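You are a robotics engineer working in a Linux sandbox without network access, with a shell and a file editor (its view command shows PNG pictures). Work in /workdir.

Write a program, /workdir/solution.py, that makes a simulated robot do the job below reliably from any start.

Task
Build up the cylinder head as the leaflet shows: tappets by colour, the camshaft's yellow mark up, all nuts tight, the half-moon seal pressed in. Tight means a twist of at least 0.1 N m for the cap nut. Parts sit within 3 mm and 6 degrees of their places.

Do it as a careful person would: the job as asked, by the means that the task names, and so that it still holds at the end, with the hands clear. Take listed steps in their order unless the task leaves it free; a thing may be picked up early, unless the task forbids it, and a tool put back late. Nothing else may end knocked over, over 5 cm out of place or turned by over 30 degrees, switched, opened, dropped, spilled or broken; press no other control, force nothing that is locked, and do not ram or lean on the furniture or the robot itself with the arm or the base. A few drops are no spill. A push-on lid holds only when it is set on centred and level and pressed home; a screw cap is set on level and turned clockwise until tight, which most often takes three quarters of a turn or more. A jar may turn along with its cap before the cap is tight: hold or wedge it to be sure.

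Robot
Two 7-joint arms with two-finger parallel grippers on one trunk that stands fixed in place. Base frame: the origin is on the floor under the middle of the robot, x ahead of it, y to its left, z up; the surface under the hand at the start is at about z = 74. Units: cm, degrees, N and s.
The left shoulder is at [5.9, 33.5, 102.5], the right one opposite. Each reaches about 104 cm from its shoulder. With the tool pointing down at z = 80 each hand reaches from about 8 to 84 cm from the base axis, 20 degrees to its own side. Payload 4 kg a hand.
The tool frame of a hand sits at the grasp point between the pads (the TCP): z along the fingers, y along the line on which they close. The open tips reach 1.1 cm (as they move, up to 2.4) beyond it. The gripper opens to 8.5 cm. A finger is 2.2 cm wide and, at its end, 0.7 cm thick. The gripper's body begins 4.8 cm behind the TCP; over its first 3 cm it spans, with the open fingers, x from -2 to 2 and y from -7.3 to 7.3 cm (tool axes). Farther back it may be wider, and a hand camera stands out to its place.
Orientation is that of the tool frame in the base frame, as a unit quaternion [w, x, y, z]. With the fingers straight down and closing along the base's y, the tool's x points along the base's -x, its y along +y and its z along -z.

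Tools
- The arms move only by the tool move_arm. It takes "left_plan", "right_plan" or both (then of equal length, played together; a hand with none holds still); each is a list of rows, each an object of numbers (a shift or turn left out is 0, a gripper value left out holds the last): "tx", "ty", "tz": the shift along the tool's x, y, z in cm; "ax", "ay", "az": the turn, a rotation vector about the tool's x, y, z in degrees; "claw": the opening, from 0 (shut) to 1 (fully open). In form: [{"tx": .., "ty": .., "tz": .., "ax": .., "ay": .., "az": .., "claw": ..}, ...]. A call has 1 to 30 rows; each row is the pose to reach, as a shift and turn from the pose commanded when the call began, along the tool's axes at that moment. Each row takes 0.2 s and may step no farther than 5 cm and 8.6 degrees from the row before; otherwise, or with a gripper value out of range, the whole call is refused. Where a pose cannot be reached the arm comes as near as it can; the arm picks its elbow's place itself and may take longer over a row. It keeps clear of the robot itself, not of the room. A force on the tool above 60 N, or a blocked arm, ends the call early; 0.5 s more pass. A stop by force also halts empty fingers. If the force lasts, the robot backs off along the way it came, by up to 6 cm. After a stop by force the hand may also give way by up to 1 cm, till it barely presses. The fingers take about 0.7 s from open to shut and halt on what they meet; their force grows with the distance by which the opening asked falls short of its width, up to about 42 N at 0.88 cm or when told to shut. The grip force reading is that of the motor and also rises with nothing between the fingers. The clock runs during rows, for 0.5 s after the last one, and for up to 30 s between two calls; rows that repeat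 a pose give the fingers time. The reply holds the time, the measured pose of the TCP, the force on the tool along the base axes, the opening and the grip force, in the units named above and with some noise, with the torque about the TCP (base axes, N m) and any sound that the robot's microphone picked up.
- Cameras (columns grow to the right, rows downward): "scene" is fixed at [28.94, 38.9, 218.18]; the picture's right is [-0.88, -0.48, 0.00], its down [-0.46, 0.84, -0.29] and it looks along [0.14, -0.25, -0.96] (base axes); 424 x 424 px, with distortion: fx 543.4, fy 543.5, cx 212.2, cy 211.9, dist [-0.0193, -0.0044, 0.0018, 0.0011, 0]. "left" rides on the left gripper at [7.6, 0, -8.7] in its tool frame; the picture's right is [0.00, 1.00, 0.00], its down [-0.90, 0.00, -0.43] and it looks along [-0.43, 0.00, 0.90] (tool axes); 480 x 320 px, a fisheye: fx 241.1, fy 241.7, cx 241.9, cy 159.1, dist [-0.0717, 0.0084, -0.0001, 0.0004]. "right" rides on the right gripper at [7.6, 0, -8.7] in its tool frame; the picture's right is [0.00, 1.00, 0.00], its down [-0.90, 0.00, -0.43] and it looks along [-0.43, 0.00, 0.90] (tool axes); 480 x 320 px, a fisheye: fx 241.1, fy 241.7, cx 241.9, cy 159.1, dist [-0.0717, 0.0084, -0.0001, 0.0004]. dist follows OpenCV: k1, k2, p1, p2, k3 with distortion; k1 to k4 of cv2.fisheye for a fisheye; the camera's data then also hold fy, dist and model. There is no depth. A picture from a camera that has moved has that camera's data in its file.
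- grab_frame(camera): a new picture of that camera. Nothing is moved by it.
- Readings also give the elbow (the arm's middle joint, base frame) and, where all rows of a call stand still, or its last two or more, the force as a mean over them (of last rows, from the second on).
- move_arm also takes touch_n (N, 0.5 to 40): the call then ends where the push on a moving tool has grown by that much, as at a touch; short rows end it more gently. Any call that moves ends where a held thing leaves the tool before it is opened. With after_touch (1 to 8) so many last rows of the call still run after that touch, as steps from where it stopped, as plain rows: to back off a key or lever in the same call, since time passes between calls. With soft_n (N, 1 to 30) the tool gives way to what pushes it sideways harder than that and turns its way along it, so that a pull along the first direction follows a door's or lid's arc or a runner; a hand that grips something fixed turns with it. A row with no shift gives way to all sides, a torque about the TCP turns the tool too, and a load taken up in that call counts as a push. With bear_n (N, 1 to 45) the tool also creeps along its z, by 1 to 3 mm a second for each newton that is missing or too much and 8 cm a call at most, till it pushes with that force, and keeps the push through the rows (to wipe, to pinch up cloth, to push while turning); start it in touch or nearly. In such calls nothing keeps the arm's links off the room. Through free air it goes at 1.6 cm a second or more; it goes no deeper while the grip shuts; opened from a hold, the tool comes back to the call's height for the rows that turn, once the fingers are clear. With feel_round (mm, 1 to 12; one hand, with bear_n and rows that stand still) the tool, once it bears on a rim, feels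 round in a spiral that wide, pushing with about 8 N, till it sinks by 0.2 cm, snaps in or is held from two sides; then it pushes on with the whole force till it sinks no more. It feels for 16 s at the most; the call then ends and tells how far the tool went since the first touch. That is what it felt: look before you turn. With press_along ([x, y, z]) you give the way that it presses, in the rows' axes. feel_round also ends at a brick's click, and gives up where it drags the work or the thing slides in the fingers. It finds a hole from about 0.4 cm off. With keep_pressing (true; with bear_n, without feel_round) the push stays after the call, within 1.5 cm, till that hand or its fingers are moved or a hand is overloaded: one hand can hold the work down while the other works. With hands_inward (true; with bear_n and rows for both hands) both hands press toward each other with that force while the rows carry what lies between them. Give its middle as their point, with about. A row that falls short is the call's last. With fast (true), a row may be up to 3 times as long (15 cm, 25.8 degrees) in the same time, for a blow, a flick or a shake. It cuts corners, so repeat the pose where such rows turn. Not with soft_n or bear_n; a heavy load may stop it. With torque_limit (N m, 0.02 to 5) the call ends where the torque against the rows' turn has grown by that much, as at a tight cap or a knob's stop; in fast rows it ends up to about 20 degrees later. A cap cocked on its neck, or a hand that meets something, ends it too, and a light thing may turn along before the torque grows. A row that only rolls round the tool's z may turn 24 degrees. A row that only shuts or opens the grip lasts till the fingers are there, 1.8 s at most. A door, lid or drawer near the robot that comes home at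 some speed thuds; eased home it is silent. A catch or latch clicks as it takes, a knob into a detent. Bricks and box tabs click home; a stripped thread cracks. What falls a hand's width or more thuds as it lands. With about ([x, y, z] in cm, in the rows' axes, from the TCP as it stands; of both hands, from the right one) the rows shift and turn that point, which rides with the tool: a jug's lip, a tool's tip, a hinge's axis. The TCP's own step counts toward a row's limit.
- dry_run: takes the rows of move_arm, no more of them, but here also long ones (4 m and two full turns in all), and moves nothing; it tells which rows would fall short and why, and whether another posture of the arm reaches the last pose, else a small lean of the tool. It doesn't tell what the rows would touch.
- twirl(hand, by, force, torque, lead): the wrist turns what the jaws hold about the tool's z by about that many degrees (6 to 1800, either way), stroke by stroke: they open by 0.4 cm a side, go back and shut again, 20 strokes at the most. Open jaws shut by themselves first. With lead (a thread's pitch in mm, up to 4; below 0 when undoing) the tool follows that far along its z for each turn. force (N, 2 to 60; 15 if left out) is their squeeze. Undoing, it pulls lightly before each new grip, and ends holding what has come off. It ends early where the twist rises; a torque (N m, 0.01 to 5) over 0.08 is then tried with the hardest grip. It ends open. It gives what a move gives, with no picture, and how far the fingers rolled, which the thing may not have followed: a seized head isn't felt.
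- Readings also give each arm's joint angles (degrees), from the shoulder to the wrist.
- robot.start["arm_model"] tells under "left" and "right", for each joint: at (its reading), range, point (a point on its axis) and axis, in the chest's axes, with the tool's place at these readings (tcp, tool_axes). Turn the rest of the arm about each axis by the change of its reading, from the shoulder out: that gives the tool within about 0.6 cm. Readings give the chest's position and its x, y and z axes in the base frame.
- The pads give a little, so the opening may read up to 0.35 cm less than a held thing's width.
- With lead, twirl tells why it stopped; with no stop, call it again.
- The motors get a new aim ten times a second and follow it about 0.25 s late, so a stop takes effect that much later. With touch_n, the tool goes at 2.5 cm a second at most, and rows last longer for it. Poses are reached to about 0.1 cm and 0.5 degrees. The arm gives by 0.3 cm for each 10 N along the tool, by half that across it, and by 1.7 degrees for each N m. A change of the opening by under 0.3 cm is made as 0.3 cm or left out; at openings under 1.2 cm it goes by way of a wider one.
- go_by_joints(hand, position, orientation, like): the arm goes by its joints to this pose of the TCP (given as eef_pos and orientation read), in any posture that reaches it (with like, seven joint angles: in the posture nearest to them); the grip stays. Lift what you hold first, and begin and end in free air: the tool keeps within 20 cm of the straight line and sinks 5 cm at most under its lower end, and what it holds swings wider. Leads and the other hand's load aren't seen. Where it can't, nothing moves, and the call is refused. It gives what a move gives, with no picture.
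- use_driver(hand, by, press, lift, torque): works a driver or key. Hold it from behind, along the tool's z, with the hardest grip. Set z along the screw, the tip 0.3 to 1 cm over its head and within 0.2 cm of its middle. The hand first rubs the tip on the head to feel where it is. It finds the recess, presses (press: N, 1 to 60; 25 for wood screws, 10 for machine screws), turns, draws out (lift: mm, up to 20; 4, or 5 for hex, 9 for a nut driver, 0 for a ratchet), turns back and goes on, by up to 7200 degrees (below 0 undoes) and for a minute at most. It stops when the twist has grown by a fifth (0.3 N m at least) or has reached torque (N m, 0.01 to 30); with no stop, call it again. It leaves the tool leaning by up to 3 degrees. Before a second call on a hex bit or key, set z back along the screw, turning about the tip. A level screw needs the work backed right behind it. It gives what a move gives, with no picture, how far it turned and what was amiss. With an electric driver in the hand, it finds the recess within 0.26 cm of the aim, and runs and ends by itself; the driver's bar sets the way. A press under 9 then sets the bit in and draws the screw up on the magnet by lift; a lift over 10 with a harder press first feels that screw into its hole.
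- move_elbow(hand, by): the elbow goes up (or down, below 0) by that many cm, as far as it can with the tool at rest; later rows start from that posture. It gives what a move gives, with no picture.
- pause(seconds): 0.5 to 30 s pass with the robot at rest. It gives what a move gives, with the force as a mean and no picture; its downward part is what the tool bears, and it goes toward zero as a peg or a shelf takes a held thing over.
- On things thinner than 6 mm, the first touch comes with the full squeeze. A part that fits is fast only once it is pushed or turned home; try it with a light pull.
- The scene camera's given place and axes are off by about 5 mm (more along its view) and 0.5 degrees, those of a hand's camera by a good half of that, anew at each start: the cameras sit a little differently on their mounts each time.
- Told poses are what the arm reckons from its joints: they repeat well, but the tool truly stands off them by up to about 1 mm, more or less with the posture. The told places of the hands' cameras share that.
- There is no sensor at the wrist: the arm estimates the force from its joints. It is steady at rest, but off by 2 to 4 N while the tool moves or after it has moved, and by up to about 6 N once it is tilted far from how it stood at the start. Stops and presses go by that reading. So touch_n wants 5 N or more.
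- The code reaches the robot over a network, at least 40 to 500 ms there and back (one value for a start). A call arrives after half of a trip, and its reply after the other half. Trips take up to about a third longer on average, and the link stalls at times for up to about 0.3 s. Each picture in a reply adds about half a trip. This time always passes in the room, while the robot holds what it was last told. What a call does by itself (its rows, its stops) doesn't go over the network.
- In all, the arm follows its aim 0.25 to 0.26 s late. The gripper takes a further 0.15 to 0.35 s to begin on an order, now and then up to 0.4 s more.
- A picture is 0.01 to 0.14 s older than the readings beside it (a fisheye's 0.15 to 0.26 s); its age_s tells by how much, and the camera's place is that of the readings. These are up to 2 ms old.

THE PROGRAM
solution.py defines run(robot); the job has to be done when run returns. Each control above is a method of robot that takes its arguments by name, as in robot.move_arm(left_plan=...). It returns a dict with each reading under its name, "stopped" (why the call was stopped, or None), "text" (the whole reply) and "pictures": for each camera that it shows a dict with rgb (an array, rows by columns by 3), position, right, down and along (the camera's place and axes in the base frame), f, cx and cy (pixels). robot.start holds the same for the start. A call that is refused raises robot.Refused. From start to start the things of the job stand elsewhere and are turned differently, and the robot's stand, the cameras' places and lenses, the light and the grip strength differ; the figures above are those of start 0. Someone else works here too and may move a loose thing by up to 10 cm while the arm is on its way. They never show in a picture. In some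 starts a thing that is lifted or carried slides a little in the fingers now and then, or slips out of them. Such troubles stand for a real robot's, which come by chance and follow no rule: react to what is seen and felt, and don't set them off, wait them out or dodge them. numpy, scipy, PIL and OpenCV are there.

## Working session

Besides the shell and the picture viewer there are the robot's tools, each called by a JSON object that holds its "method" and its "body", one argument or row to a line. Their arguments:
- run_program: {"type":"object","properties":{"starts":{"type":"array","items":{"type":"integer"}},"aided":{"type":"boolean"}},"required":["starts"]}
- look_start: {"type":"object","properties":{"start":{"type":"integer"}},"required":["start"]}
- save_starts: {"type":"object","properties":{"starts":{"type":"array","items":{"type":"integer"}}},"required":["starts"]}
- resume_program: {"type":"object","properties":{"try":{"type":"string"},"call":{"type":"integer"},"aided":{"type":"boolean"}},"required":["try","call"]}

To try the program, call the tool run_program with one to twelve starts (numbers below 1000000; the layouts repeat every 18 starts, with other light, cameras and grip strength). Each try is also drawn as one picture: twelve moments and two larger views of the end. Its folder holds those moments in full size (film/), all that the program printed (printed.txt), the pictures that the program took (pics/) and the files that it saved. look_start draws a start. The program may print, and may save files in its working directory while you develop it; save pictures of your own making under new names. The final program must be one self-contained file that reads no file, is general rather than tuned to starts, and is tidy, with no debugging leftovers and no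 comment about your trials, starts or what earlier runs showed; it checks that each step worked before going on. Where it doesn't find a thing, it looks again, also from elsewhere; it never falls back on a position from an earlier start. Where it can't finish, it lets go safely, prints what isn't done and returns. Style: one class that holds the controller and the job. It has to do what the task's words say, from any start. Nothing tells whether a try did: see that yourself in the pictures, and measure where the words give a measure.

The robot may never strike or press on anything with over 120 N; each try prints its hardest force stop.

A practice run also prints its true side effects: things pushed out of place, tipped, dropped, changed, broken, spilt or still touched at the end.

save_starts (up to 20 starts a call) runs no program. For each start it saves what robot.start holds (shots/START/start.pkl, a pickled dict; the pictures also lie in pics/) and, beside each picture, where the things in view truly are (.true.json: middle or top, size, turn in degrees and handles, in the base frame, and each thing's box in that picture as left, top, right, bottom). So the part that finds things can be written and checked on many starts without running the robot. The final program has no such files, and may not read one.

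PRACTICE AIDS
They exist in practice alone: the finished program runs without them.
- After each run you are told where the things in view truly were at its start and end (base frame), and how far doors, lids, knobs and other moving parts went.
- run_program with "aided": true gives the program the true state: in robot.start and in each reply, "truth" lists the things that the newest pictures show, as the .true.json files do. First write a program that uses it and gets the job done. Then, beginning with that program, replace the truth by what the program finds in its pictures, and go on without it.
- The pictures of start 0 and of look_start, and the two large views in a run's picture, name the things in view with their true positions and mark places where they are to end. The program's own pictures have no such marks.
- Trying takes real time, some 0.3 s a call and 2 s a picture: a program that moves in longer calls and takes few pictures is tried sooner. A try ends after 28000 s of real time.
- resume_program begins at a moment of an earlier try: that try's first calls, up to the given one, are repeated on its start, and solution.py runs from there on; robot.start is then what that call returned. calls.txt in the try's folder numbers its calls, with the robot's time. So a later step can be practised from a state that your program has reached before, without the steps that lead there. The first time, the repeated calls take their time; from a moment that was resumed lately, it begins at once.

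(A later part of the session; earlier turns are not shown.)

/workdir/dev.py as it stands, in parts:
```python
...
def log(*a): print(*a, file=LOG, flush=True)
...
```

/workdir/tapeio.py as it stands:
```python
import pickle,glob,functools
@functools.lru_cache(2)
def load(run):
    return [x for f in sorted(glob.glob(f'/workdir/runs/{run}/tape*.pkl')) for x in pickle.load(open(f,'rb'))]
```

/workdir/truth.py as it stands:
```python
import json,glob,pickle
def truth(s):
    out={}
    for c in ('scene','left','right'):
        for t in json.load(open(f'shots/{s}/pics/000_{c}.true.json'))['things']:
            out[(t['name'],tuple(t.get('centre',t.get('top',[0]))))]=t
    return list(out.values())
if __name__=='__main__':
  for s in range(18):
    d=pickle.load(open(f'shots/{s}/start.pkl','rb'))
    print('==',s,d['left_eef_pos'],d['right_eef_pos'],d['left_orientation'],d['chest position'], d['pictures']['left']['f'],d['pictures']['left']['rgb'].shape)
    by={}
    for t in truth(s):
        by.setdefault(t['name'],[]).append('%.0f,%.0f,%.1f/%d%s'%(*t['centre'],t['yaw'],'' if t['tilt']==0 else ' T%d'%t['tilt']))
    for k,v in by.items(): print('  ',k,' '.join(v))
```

View /workdir/runs/019_start47/film.png

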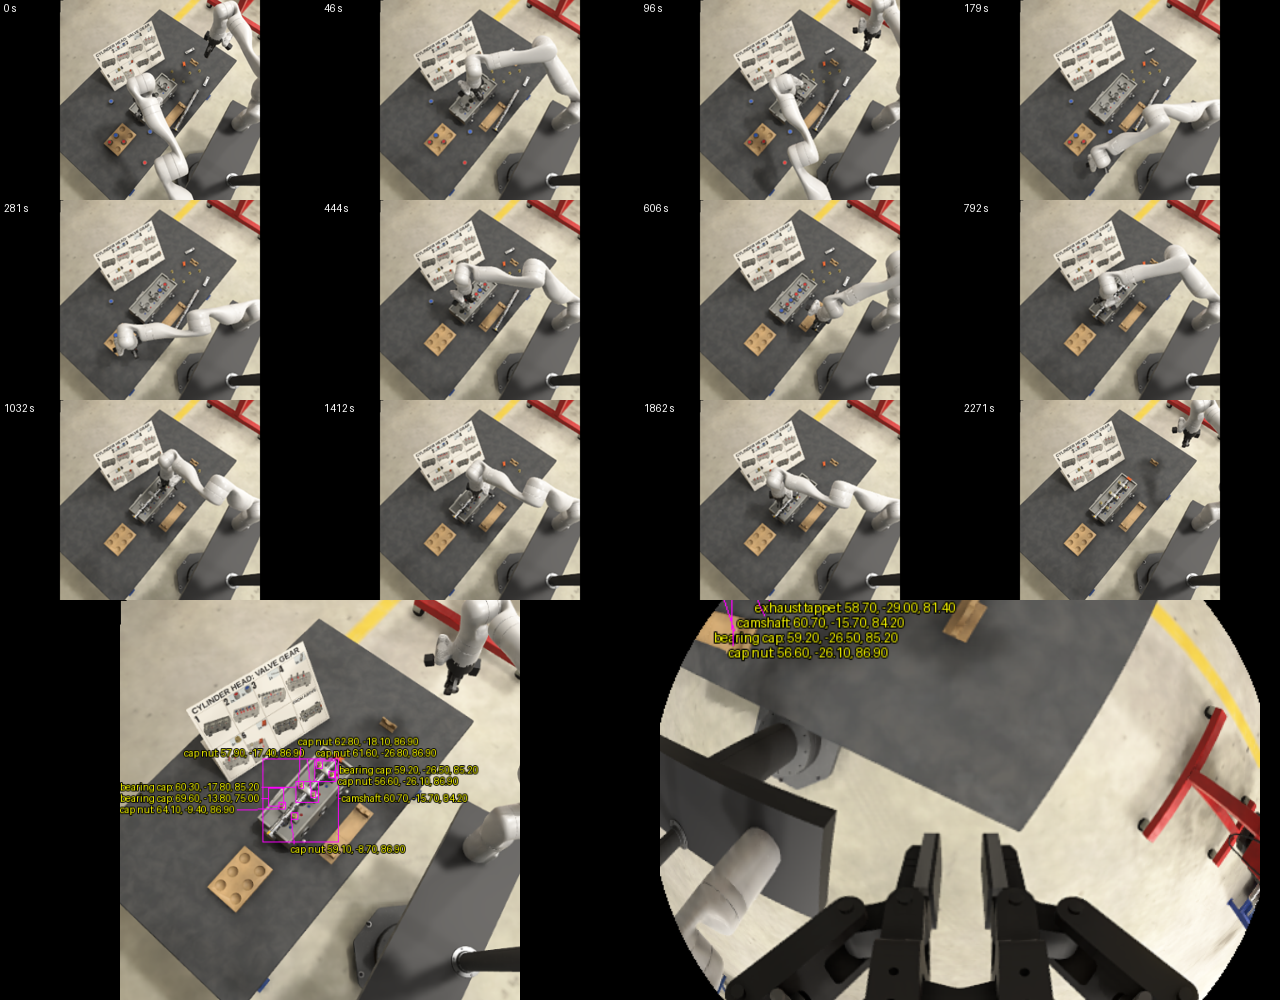

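```bash
cd /workdir && cat dl.sh; ./dl.sh 019_start47 490 548 420; ls runs | grep -e 'start11$' -e 'start29$'; python3 -c "
from truth import truth
for t in truth(11):
    if 'cap' in t['name'] and 'nut' not in t['name'] or 'head' in t['name'] or 'leaf' in t['name']: print(t['name'],t['centre'],t['yaw'],t.get('size'))
"
```

```text
#!/bin/bash
# dl.sh run from to : drop/search story
grep -e MISHAP -e 'NOTE' -e 'made out' -e TRUTH -e Error -e blocked /workdir/runs/$1/log.txt | grep -v 'dropped$' | python3 -c "
import sys,re
for l in sys.stdin:
    l=re.sub(r'(yaw|roll|pitch)=(-?\d+)\.?\d*',lambda m:m[1][0]+m[2],l.strip()); l=l.replace('score=0','s').replace('MISHAP','M').replace('made out','mo').replace('NOTE ','')
    l=re.sub(r'(\d\d+\.\d)\d',r'\1',l); l=re.sub(r'\{(red|blue|cap|nut|seal) ','{',l); l=re.sub(r'mo \[(\d+)\.\d+,(-?\d+).*?\]',r'mo \1,\2',l); print(l[:${4:-150}])" | sed -n "${2:-1},${3:-60}p"
008_start11
017_start11
bearing cap [69.6, -16.0, 75.0] -4.0 [1.8, 7.4, 2.0]
bearing cap [37.5, -48.3, 75.0] 4.0 [1.8, 7.4, 2.0]
bearing cap [58.6, -63.4, 75.0] 153.0 [1.8, 7.4, 2.0]
```

```bash
cd /workdir && cat > cl.sh <<'E'
#!/bin/bash
# cl.sh run fromcall tocall [width] : log lines by call number
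python3 - "$@" <<'P'
import sys,re
run,a,b=sys.argv[1],int(sys.argv[2]),int(sys.argv[3]); w=int(sys.argv[4]) if len(sys.argv)>4 else 220
for l in open(f'/workdir/runs/{run}/log.txt'):
    m=re.match(r'\s*(?:#|\[\d+-|!! call |\.\. call )(\d+)',l)
    if m and a<=int(m[1])<=b and ' dots ' not in l:
        l=re.sub(r'(yaw|roll|pitch)=(-?\d+)\.?\d*',lambda m:m[1][0]+m[2],l.strip()).replace('score=','s'); print(l[:w])
P
E
chmod +x cl.sh; ./cl.sh 019_start47 490 548 420; echo; grep -n 'bearing cap' runs/017_start11/log.txt | cut -c1-260
```

```text
#491 in [-0.02,0.01,0.0] [1.7,2.1,1.3]
#495 seated cap 0.35
[470-494 t785] fit [bearing cap 2] -> None
[495-494 t785] approach [bearing cap 3] RAISED Mishap('no grip was found for the bearing cap 3')
[495-494 t785] fit [bearing cap 3] RAISED Mishap('no grip was found for the bearing cap 3')
#495 MISHAP no grip was found for the bearing cap 3
#515 made out [69.58,-16.04,76.0] 6 [{cap [69.66,-15.93,76.02] y85 p-6 s0.37},{cap [69.65,-16.15,74.41] y85 r180 p-6 s0.31},{cap [68.58,-16.04,74.9] y85 r-90 s0.31}]
[515-515 t825] approach [bearing cap 3] -> {right {cap [69.66,-15.93,76.02] y85 p-6 s0.37} grip(-88,w7.8,c0.38) room=0.62 s0.22 direct=False}
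#524 NOTE opening 0.0 7.8
[516-524 t837] pick [{right {cap [69.66,-15.93,76.02] y85 p-6 s0.37} grip(-88,w7.8,c0.38) room=0.62 s0.22 direct=False}] RAISED Mishap('the cap was not gripped squarely')
[496-524 t837] fit [bearing cap 3] RAISED Mishap('the cap was not gripped squarely')
#525 MISHAP the cap was not gripped squarely
#547 made out [69.66,-15.93,76.02] 6 [{cap [69.66,-13.77,76.0] y83 s0.37},{cap [68.59,-13.76,74.9] y84 r-90 s0.33},{cap [69.66,-13.73,74.0] y83 r180 s0.32}]
[547-546 t873] approach [bearing cap 3] RAISED Trouble("the bearing cap 3 can't be gripped where it lies")
[527-546 t873] fit [bearing cap 3] RAISED Trouble("the bearing cap 3 can't be gripped where it lies")
#547 MISHAP TROUBLE the bearing cap 3 can't be gripped where it lies

94:[339-341 t542] approach [bearing cap 1] -> {right {cap [58.53,-63.49,76.0] yaw=63.38} grip(-90,w7.4,c0.00) room=4.98 score=1.19 direct=True}
104:[339-363 t577] fit [bearing cap 1] -> None
105:[364-366 t581] approach [bearing cap 2] -> {right {cap [37.41,-48.25,76.0] yaw=94.25} grip(-90,w7.4,c0.00) room=5.24 score=1.15 direct=True}
115:[364-388 t614] fit [bearing cap 2] -> None
116:[389-388 t614] approach [bearing cap 3] RAISED Mishap('no grip was found for the bearing cap 3')
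117:[389-388 t614] fit [bearing cap 3] RAISED Mishap('no grip was found for the bearing cap 3')
118:      #389 MISHAP no grip was found for the bearing cap 3
120:[410-410 t658] approach [bearing cap 3] -> {right {cap [69.62,-15.96,75.9] yaw=86.36 pitch=-6.31 score=0.37} grip(-90,w7.8,c0.29) room=0.15 score=-0.17 direct=False}
124:[446-447 t734] approach [bearing cap 3] -> {right {cap [49.08,6.86,76.0] yaw=133.07 score=0.36} grip(-90,w7.4,c0.00) room=3.47 score=1.2 direct=True}
134:[390-469 t766] fit [bearing cap 3] -> None
```

```bash
cd /workdir && cat p2d_bench.py
```

```text
# ---------------------------------------------------------------- the bench

def box(point, yaw, length, width, lean=0.):
    """An obstacle, given by the middle of its top face. With lean, its top stands off across its length."""
    return Record(point=np.array(point, float), yaw=yaw, half=np.array([length, width]) / 2, lean=lean)


def clearance(points, boxes):
    """The least distance to the boxes for each set of points; below zero where one lies inside."""
    least = np.full(points.shape[:-2], np.inf)
    for b in boxes:
        offset = points - b.point
        across = offset @ unit(b.yaw + 90) - b.lean * (points[..., 2] - TABLE_Z)
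        excess = np.stack([np.abs(offset @ unit(b.yaw)) - b.half[0], np.abs(across) - b.half[1], offset[..., 2]], -1)
        distance = np.linalg.norm(np.maximum(excess, 0), axis=-1) + np.minimum(excess.max(-1), 0)
        least = np.minimum(least, distance.min(-1))
    return least


def map_bench(views):
    """Which cells of the bench top show bare mat, wood and white paper."""
    plans = [plan_view(view, np.array([60., 0., TABLE_Z]), 75, 2) for view in views]
    points = plans[0].points
    seen = np.array([in_picture(view, points, 8, True) & (np.linalg.norm(points - view.place, axis=2) < 58) for view in views])
    light = np.array([strength(plan.rgb, "light") for plan in plans])
    level = np.percentile(light[seen], 30)
    grey = np.array([np.ptp(plan.rgb, axis=2) for plan in plans]) < .2 * light + 5
    wood = np.array([colour_mask(sample(view, points + 1.5 * UP), "wood") for view in views])

    def share(mask):
        return (mask & seen).sum(0) / np.maximum(seen.sum(0), 1)

    mat = share(grey & (light < 1.55 * level))
    return Record(points=points, scale=2, valid=seen.any(0), mat=mat > .3,
                  wood=share(wood) > .5, paper=(share(light > 1.8 * level) > .5) & (mat < .3))


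def wooden_holders(bench):
    """The tray, the camshaft's rest and the seal's stand."""
    found = []
    for blob in blobs(bench, closed(bench, bench.wood, 3.5) > .5, 4, 400):
        (x, y), (length, width), yaw = cv2.minAreaRect(blob.points[:, :2].astype(np.float32))
        found.append(box((x, y, 78.5 if max(length, width) > 2 * min(length, width) + 4 else 76.2), yaw, length - .4, width - .4))
    return found


def leaflet(bench, head):
    """The leaflet's stand, from the longest straight edge at which paper begins behind the head."""
    u, v = np.meshgrid(np.arange(-45, 45, .5), np.arange(10, 36, .25), indexing="ij")
    points = on_head(head, u[..., None], v[..., None], TABLE_Z)
    cells = ((points - bench.points[0, 0]) * bench.scale).astype(np.float32)
    paper = cv2.morphologyEx(closed(bench, bench.paper, 2), cv2.MORPH_OPEN, disc(bench, 2.5))
    paper = cv2.remap(paper, cells[..., 0], cells[..., 1], cv2.INTER_LINEAR) > .5
    edge = points[np.arange(len(u)), paper.argmax(1)][paper.any(1)]
    best = edge[:0]
    for a, b in zip(edge, edge[25:]):
        near = edge[np.abs((edge - a) @ unit(bearing(b - a) + 90)) < .7]
        best = near if len(near) > len(best) else best
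    if len(best) < 30:
        return []
    yaw = bearing(best[0] - best[-1])
    return [box(at_height((best[0] + best[-1]) / 2 + 9.5 * unit(yaw + 90), 101), yaw, flat_distance(best[0], best[-1]) + 2, 20, .45)]


def part_boxes(part):
    if part.kind != "camshaft":
        length, width, height = extent(part)
        return [box(middle_of(part) + height / 2 * UP, part.yaw, length, width)]
    drums = [((SHAFT_TIP + SHAFT_MARK) / 2, SHAFT_MARK - SHAFT_TIP, SHAFT_RADIUS), (SHAFT_MARK, 1., FLANGE_RADIUS)]
    drums += [(u - SHAFT_SEAT_U, 1.2, 1.5) for u, _ in BORES]
    return [box(part.point + u * part_axes(part)[:, 0] + radius * UP, part.yaw, length, 2 * radius) for u, length, radius in drums]


def head_boxes(head):
    """The head's floor, walls, clamps, saddles and studs."""
    length, width = HEAD_HALF
    blocks = [(0, 0, FLOOR_Z, 2 * length, 2 * width)]
    for side in (-1, 1):
        blocks += [(0, side * (width - .4), RIM_Z, 2 * length, .8), (side * (length - .4), 0, RIM_Z, .8, 2 * width),
                   (side * 10.5, 0, 77.5, 4, 18.4)]
        blocks += [(u, side * STUD_V, STUD_Z, .75, .75) for u in SADDLES]
    blocks += [(u, 0, RIM_Z, 1.8, 7.4) for u in SADDLES]
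    return [box(on_head(head, u, v, z), head.yaw + 90, along, across) for u, v, z, along, across in blocks]


# ---------------------------------------------------------------- grips

# For each kind: headings from the part's yaw, width, and how far the tips go below the part's point.
# The first grip of a kind, with the tool upright, is the one with which it is fitted.
GRIPS = {"red": [(range(0, 360, 15), 2.7, .7)], "blue": [(range(0, 360, 15), 3., .7)], "camshaft": [((0, 180), 2.2, .9)],
         "cap": [((90, 270), 7.4, 1.5), ((0, 180), 1.8, 1.3)], "nut": [(range(0, 360, 60), 1.5, .95)],
         "seal": [((90, 270), 3.8, .65), ((0, 180), 1.6, .95)]}
JAW_MARGIN = 1.


def new_grip(axes, point, width, cost, **fields):
    """A way to hold a part, with the tool's axes and TCP in the part's frame.

    The jaws come down with `gap` between them and must shut to between `least` and `width`.
    `release` is the roll in which the part is set down from this grip.
    """
    usual = dict(gap=min(width + JAW_MARGIN, FULL_OPENING), least=width - .4, release=0., fitting=False, square=True)
    return Record(axes=axes, point=point, width=width, cost=cost, **{**usual, **fields})


def grips(part):
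    return list(righting_grips(part.kind, part.roll) if is_fallen(part) else upright_grips(part.kind))


def upright_grips(kind):
    slants = [(0, 0.)] if kind == "camshaft" else product((0, 10, -10, 20, -20, 30, -30), (0., .5, -.5))
    for (tilt, shift), (number, (headings, width, depth)) in product(slants, enumerate(GRIPS[kind])):
        fitting = number == 0 and tilt == 0 and shift == 0
        depth += .25 if kind in TAPPETS and not fitting else 0
        spare = .15 if kind in ("nut", "cap") else .4
        beyond = min(depth / 2, (depth / 2 + spare - 1.1 * np.sin(np.radians(abs(tilt)))) / np.cos(np.radians(tilt)))
        for heading in headings:
            axes = tool_axes(heading, tilt)
            point = axes @ [shift, 0, beyond - tip_reach(width)] - depth / 2 * UP
            yield new_grip(axes, point, width, abs(tilt) / 100 + abs(shift) / 2, fitting=fitting)


def righting_grips(kind, roll):
    """Grips across a fallen part's length, from which it can be set down nearer to upright."""
    length, _, height = extent(new_part(kind, None, 0., roll))
    depth = .6 if kind == "seal" else SIZE[kind][2] / 2
    above_ground = depth if abs(roll) > 135 else height / 2
    for heading, tilt in product((90, 270), (15, -15, 25, -25, 40, -40)):
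        beyond = min(.7, (above_ground - .12 - .6 * np.sin(np.radians(abs(tilt)))) / np.cos(np.radians(tilt)))
        axes = turn([-roll, 0, 0]) @ tool_axes(heading, tilt)
        release = next(r for r in (0, 15, -15, 90, -90, 180) if (turn([r, 0, 0]) @ axes)[2, 2] < -np.cos(np.radians(51)))
        if abs(release) < abs(roll) - 30:
            yield new_grip(axes, axes @ [.5 * np.sign(tilt), 0, beyond - tip_reach(length)] - depth * UP, length + .2,
                           abs(release) / 60 + abs(tilt) / 400, least=length - .7, release=release, square=False)


def cramped_grips(part):
    """Grips at all angles and with the jaws barely open, to get a part out of a tight spot as it lies."""
    frame, edges = part_axes(changed(part, yaw=0.)), wire_frame(part.kind).edges[:, 0]
    headings = range(0, 360, 90 if part.kind in ("cap", "seal") else 15)
    depths = (.3,) if abs(wrap(part.roll, 180)) > 45 and part.kind != "cap" else (.3, .6 - extent(part)[2] / 2)
    for heading, tilt, lean in product(headings, range(-40, 41, 10), (0, 10, -10, 20, -20)):
        axes = frame.T @ tool_axes(heading, tilt, lean)
        width, breadth = np.ceil(5 * np.ptp(edges @ axes[:, 1])) / 5, np.ptp(edges @ axes[:, 0])
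        for shift, beyond in product((0, .4, -.4, .75, -.75) + ((2, -2) if breadth > 5 else ()), depths):
            yield new_grip(axes, axes @ [shift, 0, beyond - tip_reach(width)] - SIZE[part.kind][2] / 2 * UP, width + .2,
                           abs(lean) / 80 + abs(tilt) / 400 + min(abs(shift), 1) ** 2 / 3 + (beyond < .3) / 10, gap=width + .5,
                           least=min(SIZE[part.kind]) - .5, release=90 * round(part.roll / 90), square=False)


def grip_pose(part, grip, back=0.):
    """The tool's pose for a grip, drawn back along the fingers."""
    frame = part_axes(part)
    axes = frame @ grip.axes
    return part.point + frame @ grip.point - back * axes[:, 2], axes


def gripper_points(opening):
    """Points on the underside of the fingers, their links, the gripper's body and its camera, in the tool's frame."""
    tip, half = tip_reach(opening), opening / 2
    patches = [(-1.1, 1.1, half, half + .7 + .19 * up, tip - up) for up in (0, 1.2, 2.4, 3.6)]
    patches += [(-2, 2, half, half + 1.4, tip - 3.9), (-1.5, 1.5, half + 2, half + 2.7, tip - 4.4), (-2, 2, half, half + 3.1, tip - 5.1),
                (-2, 2, 0, max(6.6, half + 3.1), -7.3), (-6, -2, 0, 2.5, -8), (6.4, 9.3, 0, 1.5, -8.3),
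                (-3.8, 3.8, 0, 3.8, -10), (-6, 9.3, 0, 5, -13), (-6, 7, 0, 5.5, -18), (-5.5, 5.5, 0, 5.5, -25)]

    def spaced(low, high, z):
        return np.linspace(low, high, 1 + int(np.ceil((high - low) / (1.1 if z > -7 else 3))))

    return np.array([(x, side * y, z) for x0, x1, y0, y1, z in patches
                     for x in spaced(x0, x1, z) for y in spaced(y0, y1, z) for side in (-1, 1)])


def carried(points, poses):
    """Points of the tool's frame at each of the poses."""
    return np.array([point + points @ axes.T for point, axes in poses])
```

```bash
cd /workdir && cat st.py; cat p2e_search.py | sed -n 60,170p
```

```text
# st.py run n [n...] : replay a run with its own program and store the builder's state before call n ; load(run,n) gives it with the current build
import sys,os,pickle
def load(run,n):
    g={}; exec(open('/workdir/solution.py').read(),g); g['LOG']=sys.stdout; g['PX']=g['Record'](log=[],t=0)
    j=object.__new__(g['HeadBuilder']); vars(j).update(pickle.load(open(f'/workdir/states/{run}_{n}.pkl','rb'))); return j,g
if __name__=='__main__':
    RUN=sys.argv[1]; NS=[int(a) for a in sys.argv[2:]]
    os.makedirs('/tmp/rp',exist_ok=True); os.chdir('/tmp/rp'); exec(open(f'/workdir/runs/{RUN}/solution.py').read())
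    LOG=open('log.txt','w')
    class R: Refused=RuntimeError
    class P2(Proxy):
        def __getattr__(s,name):
            if len(s.log) in NS:
                pickle.dump({k:v for k,v in vars(j).items() if k!='robot'},open(f'/workdir/states/{RUN}_{len(s.log)}.pkl','wb'))
                if len(s.log)==max(NS): os._exit(0)
            return Proxy.__getattr__(s,name)
    PX=P2(R(),load_tape(RUN),10**9); j=HeadBuilder(PX); j.survey(); j.assemble()
        own = grey & (light > 1.1 * cv2.blur(light, (61, 61)))
    else:
        own = colour_mask(view.rgb * 1.5, {"nut": "brass", "seal": "orange"}.get(kind, kind))
    layers = [(dy ** 2 - dx ** 2).sum(2) / scale, -2 * (dx * dy).sum(2) / scale, own, grey]
    return changed(view, layers=gaussian_filter(np.dstack(layers).astype(np.float32), (blur, blur, 0)))


def local_projection(view, places):
    """How a view shows the space close around each of these places."""
    pixels = project(view, places)
    slopes = np.stack([project(view, places + step) - project(view, places - step) for step in np.eye(3) / 2], -1)
    toward = (view.place - places) / np.linalg.norm(view.place - places, axis=1, keepdims=True)
    return Record(layers=view.layers, pixels=pixels.T[..., None].astype(np.float32),
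                  slopes=slopes.swapaxes(0, 1).astype(np.float32), toward=toward.astype(np.float32))


def likeness(seen, frame, axes):
    """How well one view shows a wire frame with these axes at each place of a local projection."""
    def layers_at(points):
        return cv2.remap(seen.layers, *(seen.pixels + seen.slopes @ points.T), cv2.INTER_LINEAR)

    points, extents, first, second = (frame.edges @ axes.T).astype(np.float32).swapaxes(0, 1)
    a, b = seen.toward @ first.T > 0, seen.toward @ second.T > 0
    dx, dy = seen.slopes @ extents.T
    length, layers = np.hypot(dx, dy) + 1e-6, layers_at(points)
    creases = ((first * second).sum(1) < .7) | (frame.kind in TAPPETS) & (first[:, 2] > .6)
    shown = ((a != b) | a & creases) * frame.weights
    edges = (shown * (layers[..., 0] * (dx ** 2 - dy ** 2) + layers[..., 1] * 2 * dx * dy) / length).sum(1) / (shown * length).sum(1)
    points, normals = (frame.patches @ axes.T).astype(np.float32).swapaxes(0, 1)
    shown = np.clip(4 * seen.toward @ normals.T - .6, 0, 1) * (normals[:, 2] > (.5 if frame.kind == "cap" else -1))
    colours = layers_at(points)[:, np.arange(len(points)), 2 + frame.bare] - np.where(frame.bare, 1, .75)
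    return edges + .3 * (shown * colours).sum(1) / np.maximum(shown.sum(1), 4)


def resting_attitudes(kind):
    """Yaw and roll of the ways in which a part can rest, but for those that look alike."""
    if kind == "cap":
        return list(product(range(0, 180, 6), (0,)))
    upright = {"nut": (0, 20, 40), "seal": range(0, 180, 15)}.get(kind, (0,))
    return list(product(upright, (0, 180))) + list(product(range(0, 360, 15), (90,)))


def climb(maps, frame, middle, axes, steps, tilts=True):
    """Shifts and turns a wire frame in ever smaller steps till the views show it best."""
    nudges = np.array(list(product((0, -1, 1), repeat=3)))
    turns = [0 * UP, UP, -UP] + [unit(a) for a in range(0, 360 * tilts, 90)]
    size = np.linalg.norm(frame.edges[:, 0], axis=1).mean()
    for step in steps:
        for _ in range(8):
            seen = [local_projection(view, middle + step * nudges) for view in maps]
            options = [turn(np.degrees(step / size) * way) @ axes for way in turns]
            scores = np.array([sum(likeness(s, frame, option) for s in seen) / (len(seen) + .5) for option in options])
            i, j = np.unravel_index(scores.argmax(), scores.shape)
            axes, middle = options[i], middle + step * nudges[j]
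            if i == j == 0:
                break
    return Record(middle=middle, axes=axes, score=float(scores.max()))


def posed(kind, fit):
    """The part in a fitted pose. A slight slant is taken for an error of the fit, and so is a slight height over the bench."""
    along, _, top = fit.axes.T
    if kind not in ("cap", "seal") and abs(top[2]) < np.cos(np.radians(15)):
        along = unit(bearing(top) + 90)
    part = new_part(kind, np.zeros(3), bearing(along), pitch=np.degrees(np.arcsin(along[2])))
    _, across, upward = part_axes(part).T
    roll = np.degrees(np.arctan2(-top @ across, top @ upward))
    part.roll = roll if abs(wrap(roll, 90)) > (22 if kind == "nut" else 15) else 90 * round(roll / 90)
    part.pitch = part.pitch if abs(part.pitch) > (5 if kind == "cap" else 18) else 0.
    part.point = fit.middle - middle_of(part)
    for level in (TABLE_Z, FLOOR_Z):
        gap = fit.middle[2] - extent(part)[2] / 2 - level
        part.point[2] -= gap if abs(gap) < .35 else 0
    return changed(part, examined=True, score=fit.score)


def fit_wire_frame(views, kind, places, visible):
    """The likeliest poses of a part with its middle near one of the places, best first; `visible` tells which view shows which."""
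    frame = wire_frame(kind)
    rough, fine = ([edge_map(view, kind, blur) for view in views] for blur in (2., .5))
    attitudes = [part_axes(new_part(kind, None, *attitude)) for attitude in resting_attitudes(kind)]
    scores = np.zeros((len(attitudes), len(places)))
    for view, shown in zip(rough, visible):
        for chunk in np.array_split(np.flatnonzero(shown), shown.sum() // 2000 + 1) if shown.any() else ():
            seen = local_projection(view, places[chunk])
            scores[:, chunk] += [likeness(seen, frame, axes) + .2 for axes in attitudes]
    scores /= visible.sum(0) + .5
    fits = []
    for _ in range(12 if len(places) else 0):
        i, j = np.unravel_index(scores.argmax(), scores.shape)
        alike = [axes[:, 2] @ attitudes[i][:, 2] > .8 for axes in attitudes]
        scores[np.ix_(alike, np.linalg.norm(places - places[j], axis=1) < 1.5)] = -1
        shown = np.flatnonzero(visible[:, j])
        for roll in (0, 90, 180, 270) if kind == "cap" else (0,):
            fit = climb([rough[k] for k in shown], frame, places[j], attitudes[i] @ turn([roll, 0, 0]), (.2,), False)
            fits.append(posed(kind, climb([fine[k] for k in shown], frame, fit.middle, fit.axes, (.16, .08, .04))))
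    return sorted(fits, key=lambda fit: -fit.score)


def how_plain(view, part):
    """How well a view shows a small part within a quarter of a centimetre of its pose."""
    places = middle_of(part) + [(x, y, 0) for x, y in product(np.linspace(-.24, .24, 13), repeat=2)]
    return float(likeness(local_projection(edge_map(view, part.kind, .8), places), wire_frame(part.kind), part_axes(part)).max())
```

```bash
cd /workdir && ./cl.sh 019_start31 735 810 400; echo; ./cl.sh 019_start31 380 410 300
```

```text
[729-736 t2024] pick [{right {nut [59.85,-25.91,75.4] y27} grip(-120,w1.5,c0.00) room=0.7 s0.53 direct=True}] -> None
#741 hold [0.06,-0.0,0.0] -0.05
#745 hold [-0.02,0.0,0.0] -0.05
#747 in [0.06,-0.03,-0.02] [1.8,0.8,2.0]
.. call 747 twirl ['fingers rolled: 890.0', 'strokes: 6']
#748 twirl None 0.49 890.0 2.11
.. call 748 twirl ['fingers rolled: 900.0', 'strokes: 6']
#749 twirl None 0.2 900.0 2.11
!! call 749 twirl the twist at the wrist rose to the torque asked for | heard None
.. call 749 twirl ['fingers rolled: 373.0', 'strokes: 5']
#750 twirl the twist at the wrist rose to the torque asked for 0.16 373.0 2.11
!! call 750 twirl the twist at the wrist rose to the torque asked for | heard None
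.. call 750 twirl ['fingers rolled: 2.0', 'strokes: 2']
#751 twirl the twist at the wrist rose to the torque asked for 0.15 2.0 2.11
[726-751 t2237] fit [nut 6] -> None
[752-754 t2241] approach [half-moon seal] -> {right {seal [54.95,-55.76,75.9] y117} grip(-90,w3.8,c0.00) room=4.86 s1.11 direct=True}
[755-762 t2250] pick [{right {seal [54.92,-55.73,75.9] y117} grip(-90,w3.8,c0.00) room=4.86 s1.11 direct=True}] -> None
!! call 764 move_arm stopped in row 15 (right hand): the held thing left the tool; the commanded pose is now the measured one | heard None
[752-764 t2256] fit [half-moon seal] RAISED Mishap('the seal has slipped out of the fingers')
#765 MISHAP the seal has slipped out of the fingers
#784 made out [54.25,-21.6,90.91] 6 [{seal [59.25,-17.76,83.7] y94 s0.42},{seal [59.25,-17.8,81.8] y90 r180 s0.37},{seal [58.42,-17.93,82.6] y-87 r90 s0.36}]
#805 made out [59.25,-17.76,83.7] 6 [{seal [59.21,-17.64,83.7] y94 s0.36},{seal [59.21,-17.84,81.8] y95 r180 s0.32},{seal [58.32,-17.74,82.96] y-79 r90 s0.32}]
[805-804 t2316] approach [half-moon seal] RAISED Trouble("the half-moon seal can't be gripped where it lies")
[766-804 t2316] fit [half-moon seal] RAISED Trouble("the half-moon seal can't be gripped where it lies")
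#805 MISHAP TROUBLE the half-moon seal can't be gripped where it lies

#389 made out [46.36,24.71,75.5] 6 [{blue [46.35,24.91,75.5] y77 r90 s0.37},{blue [44.96,25.11,74.0] y3 r-180 s0.24},{blue [57.01,16.16,75.5] y81 r90 s0.1}]
[389-389 t615] approach [blue tappet in bore 6] RAISED Mishap('the left arm fell short')
[260-389 t615] fit [blue tappet in bore 6] RAISED Mishap('the left arm fell short')
#390 MISHAP the left arm fell short
[391-391 t617] approach [blue tappet in bore 6] RAISED Mishap('the left arm fell short')
[391-391 t617] fit [blue tappet in bore 6] RAISED Mishap('the left arm fell short')
#392 MISHAP the left arm fell short
[393-393 t619] approach [blue tappet in bore 6] RAISED Mishap('the left arm fell short')
[393-393 t619] fit [blue tappet in bore 6] RAISED Mishap('the left arm fell short')
#394 MISHAP the left arm fell short
[395-395 t620] approach [blue tappet in bore 6] RAISED Mishap('the left arm fell short')
[395-395 t620] fit [blue tappet in bore 6] RAISED Mishap('the left arm fell short')
#396 MISHAP the left arm fell short
[397-397 t622] approach [blue tappet in bore 6] RAISED Mishap('the left arm fell short')
[397-397 t622] fit [blue tappet in bore 6] RAISED Mishap('the left arm fell short')
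#398 MISHAP the left arm fell short
[399-399 t624] approach [blue tappet in bore 6] RAISED Mishap('the left arm fell short')
[399-399 t624] fit [blue tappet in bore 6] RAISED Mishap('the left arm fell short')
#400 MISHAP the left arm fell short
[401-401 t626] approach [blue tappet in bore 6] -> {left {blue [46.35,24.91,75.5] y77 r90 s0.37} grip(-90,w3.2,c0.10) room=1.28 s1.1 direct=False}
[402-409 t635] pick [{left {blue [46.35,24.91,75.5] y77 r90 s0.37} grip(-90,w3.2,c0.10) room=1.28 s1.1 direct=False}] -> None
[411-410 t638] choose_spot [{left {blue [46.35,24.91,75.5] y77 r90 s0.37} grip(-90,w3.2,c0.10) offset=[1.47,-0.0,0.89] opening=2.95},[left,right],[]] -> {blue [45.0,23.0,76.6] y-15}
```

```bash
cd /workdir && cat tp.py; python3 tp.py 019_start31 384 403 left | cut -c1-200; ./cl.sh 019_start48 945 1040 200
```

```text
# tp.py run a b : compact tape listing
import sys,pickle,numpy as np
from tapeio import load; T=load(sys.argv[1]); h=None
for n in range(int(sys.argv[2]),min(int(sys.argv[3])+1,len(T))):
    nm,k,o=T[n]
    if nm=='grab_frame': print(n,'grab'); continue
    if nm=='move_arm': h='left' if 'left_plan' in k else 'right'
    h=k.get('hand',h) or (sys.argv[4] if len(sys.argv)>4 else 'left')
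    opt={a:b for a,b in k.items() if not a.endswith('plan') and a!='hand'}
    rows=k.get(h+'_plan'); last=[round(rows[-1][a],2) for a in('tx','ty','tz')] if rows else ''
    print(n,nm[:5],h[0],len(rows or []),last,opt,'t',o['t'],o[h+'_eef_pos'],'F',o[h+'_force'],'T',o[h+'_ft_torque'],'op',o[h+'_opening'],(o['stopped'] or '')[:60],o.get('heard') or '')
384 pause l 0  {'seconds': 0.6} t 604.0 [46.85, 20.93, 85.69] F [-0.4, 0.5, 1.0] T [-0.02, -0.04, -0.18] op 8.52  
385 grab
386 move_ l 13 [-2.2, 3.41, 0.32] {'fast': True} t 607.6 [43.18, 22.65, 85.79] F [1.3, 1.1, 0.6] T [0.03, 0.35, -0.07] op 8.52  
387 pause l 0  {'seconds': 0.6} t 608.9 [43.18, 22.65, 85.79] F [1.5, 1.0, 0.6] T [0.05, 0.37, -0.07] op 8.52  
388 grab
389 move_ l 20 [-8.29, -4.37, 1.72] {'fast': True} t 615.7 [52.3, 23.46, 94.98] F [-4.4, 1.9, 1.0] T [-0.3, -0.63, 0.07] op 8.52  
390 move_ l 1 [0.0, 0.0, 0.0] {} t 616.5 [52.3, 23.49, 94.99] F [-4.5, 2.0, 1.2] T [-0.32, -0.66, 0.08] op 8.52  
391 move_ l 5 [6.09, -0.62, 7.23] {'fast': True} t 617.4 [52.3, 23.48, 95.01] F [-2.9, 2.0, 0.6] T [-0.44, -0.38, 0.06] op 8.52  
392 move_ l 1 [0.0, 0.0, 0.0] {} t 618.2 [52.29, 23.49, 95.0] F [-2.9, 2.1, 0.6] T [-0.45, -0.38, 0.06] op 8.52  
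393 move_ l 5 [6.08, -0.55, 7.25] {'fast': True} t 619.1 [52.37, 23.47, 95.02] F [-0.6, 0.4, 0.2] T [-0.2, -0.14, -0.06] op 8.52  
394 move_ l 1 [0.0, 0.0, 0.0] {} t 619.9 [52.4, 23.5, 95.0] F [-0.6, 0.6, 0.3] T [-0.11, -0.17, -0.05] op 8.52  
395 move_ l 5 [6.01, -0.43, 7.31] {'fast': True} t 620.8 [52.4, 23.5, 95.01] F [-0.5, 0.6, 0.4] T [-0.12, -0.17, -0.03] op 8.52  
396 move_ l 1 [0.0, 0.0, 0.0] {} t 621.6 [52.4, 23.5, 95.01] F [-0.5, 0.6, 0.4] T [-0.11, -0.18, -0.04] op 8.52  
397 move_ l 5 [6.02, -0.43, 7.32] {'fast': True} t 622.5 [52.41, 23.49, 95.02] F [-1.1, 0.6, 1.5] T [-0.1, -0.31, 0.08] op 8.52  
398 move_ l 1 [0.0, 0.0, 0.0] {} t 623.4 [52.4, 23.5, 95.01] F [-1.1, 0.6, 1.4] T [-0.11, -0.3, 0.08] op 8.52  
399 move_ l 5 [5.99, -0.36, 7.35] {'fast': True} t 624.2 [52.44, 23.57, 95.07] F [-2.3, -0.2, -1.5] T [-0.02, -0.11, 0.05] op 8.52  
400 move_ l 1 [0.0, 0.0, 0.0] {} t 625.1 [52.44, 23.57, 95.05] F [-2.2, -0.1, -1.4] T [-0.02, -0.1, 0.06] op 8.52  
401 move_ l 5 [6.05, -0.24, 7.35] {'fast': True} t 626.7 [52.64, 23.52, 85.44] F [-3.9, 1.9, 0.1] T [-0.22, -0.42, 0.06] op 8.52  
402 move_ l 5 [-0.03, -0.04, 8.12] {} t 628.4 [47.55, 24.64, 79.26] F [-2.7, 0.0, -0.1] T [-0.19, -0.13, 0.07] op 4.15  
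403 pause l 0  {'seconds': 0.6} t 629.6 [47.58, 24.65, 79.28] F [-2.7, 0.0, -0.3] T [-0.19, -0.12, 0.08] op 4.15  
[943-949 t2630] approach [half-moon seal] -> {right {seal [51.08,-36.99,75.9] y178} grip(89,w3.8,c0.00) room=3.94 s1.06 direct=True}
[950-957 t2638] pick [{right {seal [51.02,-36.98,75.9] y170} grip(89,w3.8,c0.00) room=3.94 s1.06 direct=True}] -> None
#963 hold [-0.01,0.0,-0.0] 0.0
#967 hold [0.04,0.0,0.0] 0.08
#969 in [0.0,0.08,0.42] [-1.2,-0.7,0.8]
#969 blocked [0.0,0.08,1.12] [-1.2,-0.7,0.8]
#973 hold [-0.1,-0.0,-0.0] 0.05
#975 in [-0.02,0.18,0.38] [-1.7,-0.8,-0.3]
#975 blocked [-0.02,0.18,1.08] [-1.7,-0.8,-0.3]
#979 hold [-0.04,0.0,-0.0] 0.05
#981 in [-0.03,-0.12,0.38] [-0.5,-2.0,1.2]
#981 blocked [-0.03,-0.12,1.08] [-0.5,-2.0,1.2]
#985 hold [-0.0,0.0,0.0] 0.05
#987 in [-0.03,0.32,0.34] [-0.6,-2.0,0.0]
#987 blocked [-0.03,0.32,1.04] [-0.6,-2.0,0.0]
#991 hold [-0.04,0.0,-0.0] 0.05
#993 in [-0.05,-0.2,0.31] [-0.9,-1.1,0.6]
#993 blocked [-0.05,-0.2,1.01] [-0.9,-1.1,0.6]
[925-993 t2682] fit [half-moon seal] RAISED Mishap('the half-moon seal did not go into its place')
#994 MISHAP the half-moon seal did not go into its place
[995-994 t2683] choose_spot [{right {seal [51.02,-36.98,75.9] y170} grip(89,w3.8,c0.00) offset=[-0.01,0.0,1.68] opening=3.76},[left,right],[]] -> {seal [45.0,-23.0,75.9] y-74}
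[1001-1003 t2699] approach [half-moon seal] -> {right {seal [45.1,-23.04,75.9] y104} grip(-90,w3.8,c0.00) room=2.41 s1.2 direct=True}
[1004-1011 t2708] pick [{right {seal [45.09,-23.08,75.9] y101} grip(-90,w3.8,c0.00) room=2.41 s1.2 direct=True}] -> None
#1016 hold [-0.0,-0.0,0.0] 0.0
#1020 hold [-0.01,-0.0,-0.0] 0.12
#1022 in [0.25,-0.05,0.01] [2.9,-2.6,5.1]
#1027 seal 8 [0.0,-0.02,0.1] 0.08 [-0.8,-2.0,7.4] None
!! call 1030 move_arm  | heard snap
#1031 seal 25 [0.05,0.01,0.12] -0.02 [-6.6,-3.9,24.2] snap
[1001-1031 t2740] fit [half-moon seal] -> None
```

```bash
cd /workdir && ./cl.sh 019_start32 394 735 260 | grep -v -e ' fit ' -e 'pick .*RAISED' -e ' hold ' | sed 's/,{cap.*//' 
```

```text
[395-394 t764] choose_spot [{right {cap [79.5,-41.38,76.0] y23} grip(0,w1.8,c0.10) offset=[0.06,0.0,1.19] opening=1.79},[left,right],[]] -> {cap [73.0,-47.0,76.0] y-12}
!! call 395 move_arm stopped in row 5 (right hand): the held thing left the tool; the commanded pose is now the measured one | heard thud
#396 MISHAP the cap has slipped out of the fingers
#415 made out [75.7,-43.46,93.79] 6 [{cap [78.36,-42.52,74.9] y69 r-90 s0.44}
[415-415 t814] approach [bearing cap 2] -> {right {cap [78.36,-42.52,74.9] y69 r-90 s0.44} grip(-90,w7.6,c0.10) room=2.85 s1.07 direct=False}
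[416-423 t825] pick [{right {cap [78.36,-42.52,74.9] y69 r-90 s0.44} grip(-90,w7.6,c0.10) room=2.85 s1.07 direct=False}] -> None
[425-424 t829] choose_spot [{right {cap [78.36,-42.52,74.9] y69 r-90 s0.44} grip(-90,w7.6,c0.10) offset=[-1.31,0.0,0.34] opening=7.41},[left,right],[]] -> {cap [73.0,-49.0,76.0] y-58}
#451 made out [72.97,-48.96,76.0] 6 [{cap [72.96,-48.99,75.98] y118 p-6 s0.37}
[451-452 t901] approach [bearing cap 2] -> {right {cap [72.96,-48.99,75.98] y118 p-6 s0.37} grip(-90,w7.4,c0.00) room=3.87 s1.13 direct=False}
#461 NOTE opening 7.6 7.4
#462 MISHAP the cap was not gripped squarely
#484 made out [72.96,-48.99,75.98] 6 [{cap [72.95,-48.97,75.9] y118 p-6 s0.37}
[484-484 t972] approach [bearing cap 2] -> {right {cap [72.95,-48.97,75.9] y118 p-6 s0.37} grip(180,w1.8,c0.00) room=4.87 s1.12 direct=False}
[485-492 t982] pick [{right {cap [72.95,-48.97,75.9] y118 p-6 s0.37} grip(180,w1.8,c0.00) room=4.87 s1.12 direct=False}] -> None
[494-493 t985] choose_spot [{right {cap [72.95,-48.97,75.9] y118 p-6 s0.37} grip(180,w1.8,c0.00) offset=[-0.01,0.0,1.18] opening=1.79},[left,right],[]] -> {cap [73.0,-47.0,76.0] y-192}
#519 made out [73.01,-47.02,76.0] 6 [{cap [72.85,-47.02,76.0] y168 s0.38}
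[519-519 t1048] approach [bearing cap 2] -> {right {cap [72.85,-47.02,76.0] y168 s0.38} grip(89,w7.4,c0.00) room=3.03 s1.05 direct=True}
[520-527 t1060] pick [{right {cap [72.91,-46.99,76.0] y168 s0.38} grip(89,w7.4,c0.00) room=3.03 s1.05 direct=True}] -> None
#539 in [0.07,0.0,-0.04] [-2.5,1.3,2.3]
#543 seated cap 0.37
[543-545 t1096] approach [bearing cap 3] -> {right {cap [68.07,-6.63,76.0] y103} grip(-90,w7.4,c0.35) room=0.31 s-0.05 direct=False}
#551 NOTE met [-0.12,-0.14,0.86]
#551 MISHAP the cap was not gripped squarely
#571 made out [68.07,-6.6,76.0] 6 [{cap [68.11,-6.6,76.0] y103 s0.36}
[571-572 t1162] approach [bearing cap 3] -> {right {cap [68.11,-6.6,76.0] y103 s0.36} grip(0,w2.2,c0.10) room=0.93 s0.7 direct=False}
#578 NOTE met [0.2,0.0,1.09]
#578 MISHAP the cap was not gripped squarely
#598 made out [68.04,-6.67,76.0] 6 [{cap [68.04,-6.63,76.0] y102 s0.36}
[598-598 t1217] approach [bearing cap 3] -> {right {cap [68.04,-6.63,76.0] y102 s0.36} grip(-90,w7.4,c0.35) room=0.34 s-1.02 direct=False}
#604 NOTE met [-0.08,-0.03,0.87]
#604 MISHAP the cap was not gripped squarely
#624 made out [68.08,-6.61,76.0] 6 [{cap [68.12,-6.65,76.0] y103 s0.38}
[624-624 t1277] approach [bearing cap 3] -> {right {cap [68.12,-6.65,76.0] y103 s0.38} grip(180,w2.2,c0.10) room=0.93 s0.67 direct=False}
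#630 NOTE met [0.2,0.01,0.9]
#630 MISHAP the cap was not gripped squarely
#652 made out [68.08,-6.61,76.0] 6 [{cap [68.16,-6.61,76.0] y102 s0.37}
[652-653 t1350] approach [bearing cap 3] -> {left {cap [68.16,-6.61,76.0] y102 s0.37} grip(180,w3.0,c0.33) room=1.0 s0.48 direct=False}
[654-661 t1361] pick [{left {cap [68.03,-6.57,76.0] y103 s0.37} grip(180,w3.0,c0.33) room=1.0 s0.48 direct=False}] -> None
[663-662 t1364] choose_spot [{left {cap [68.03,-6.57,76.0] y103 s0.37} grip(180,w3.0,c0.33) offset=[0.6,0.13,2.11] opening=1.79},[left,right],[]] -> {cap [65.0,23.0,76.0] y-186}
#688 made out [65.01,23.02,76.0] 6 [{cap [64.93,22.82,76.0] y-12 s0.38}
[688-690 t1437] approach [bearing cap 3] -> {left {cap [64.93,22.82,76.0] y-12 s0.38} grip(89,w7.4,c0.00) room=2.68 s1.05 direct=True}
[691-698 t1448] pick [{left {cap [64.96,22.83,76.0] y-12 s0.38} grip(89,w7.4,c0.00) room=2.68 s1.05 direct=True}] -> None
#703 HOLD [0.26,0.03,0.0] 0.0
#703 MISHAP the cap has slid in the fingers
[703-702 t1460] choose_spot [{left {cap [64.96,22.83,76.0] y-12 s0.38} grip(89,w7.4,c0.00) offset=[-0.05,0.04,0.05] opening=7.41},[left,right],[]] -> {cap [39.0,5.0,76.0] y-130}
[709-713 t1487] approach [bearing cap 3] -> {right {cap [39.02,4.86,76.0] y49} grip(89,w7.4,c0.00) room=1.82 s1.05 direct=True}
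[714-721 t1499] pick [{right {cap [39.03,4.86,76.0] y49} grip(89,w7.4,c0.00) room=1.82 s1.05 direct=True}] -> None
#732 in [0.06,-0.03,0.01] [-2.7,1.1,4.2]
```

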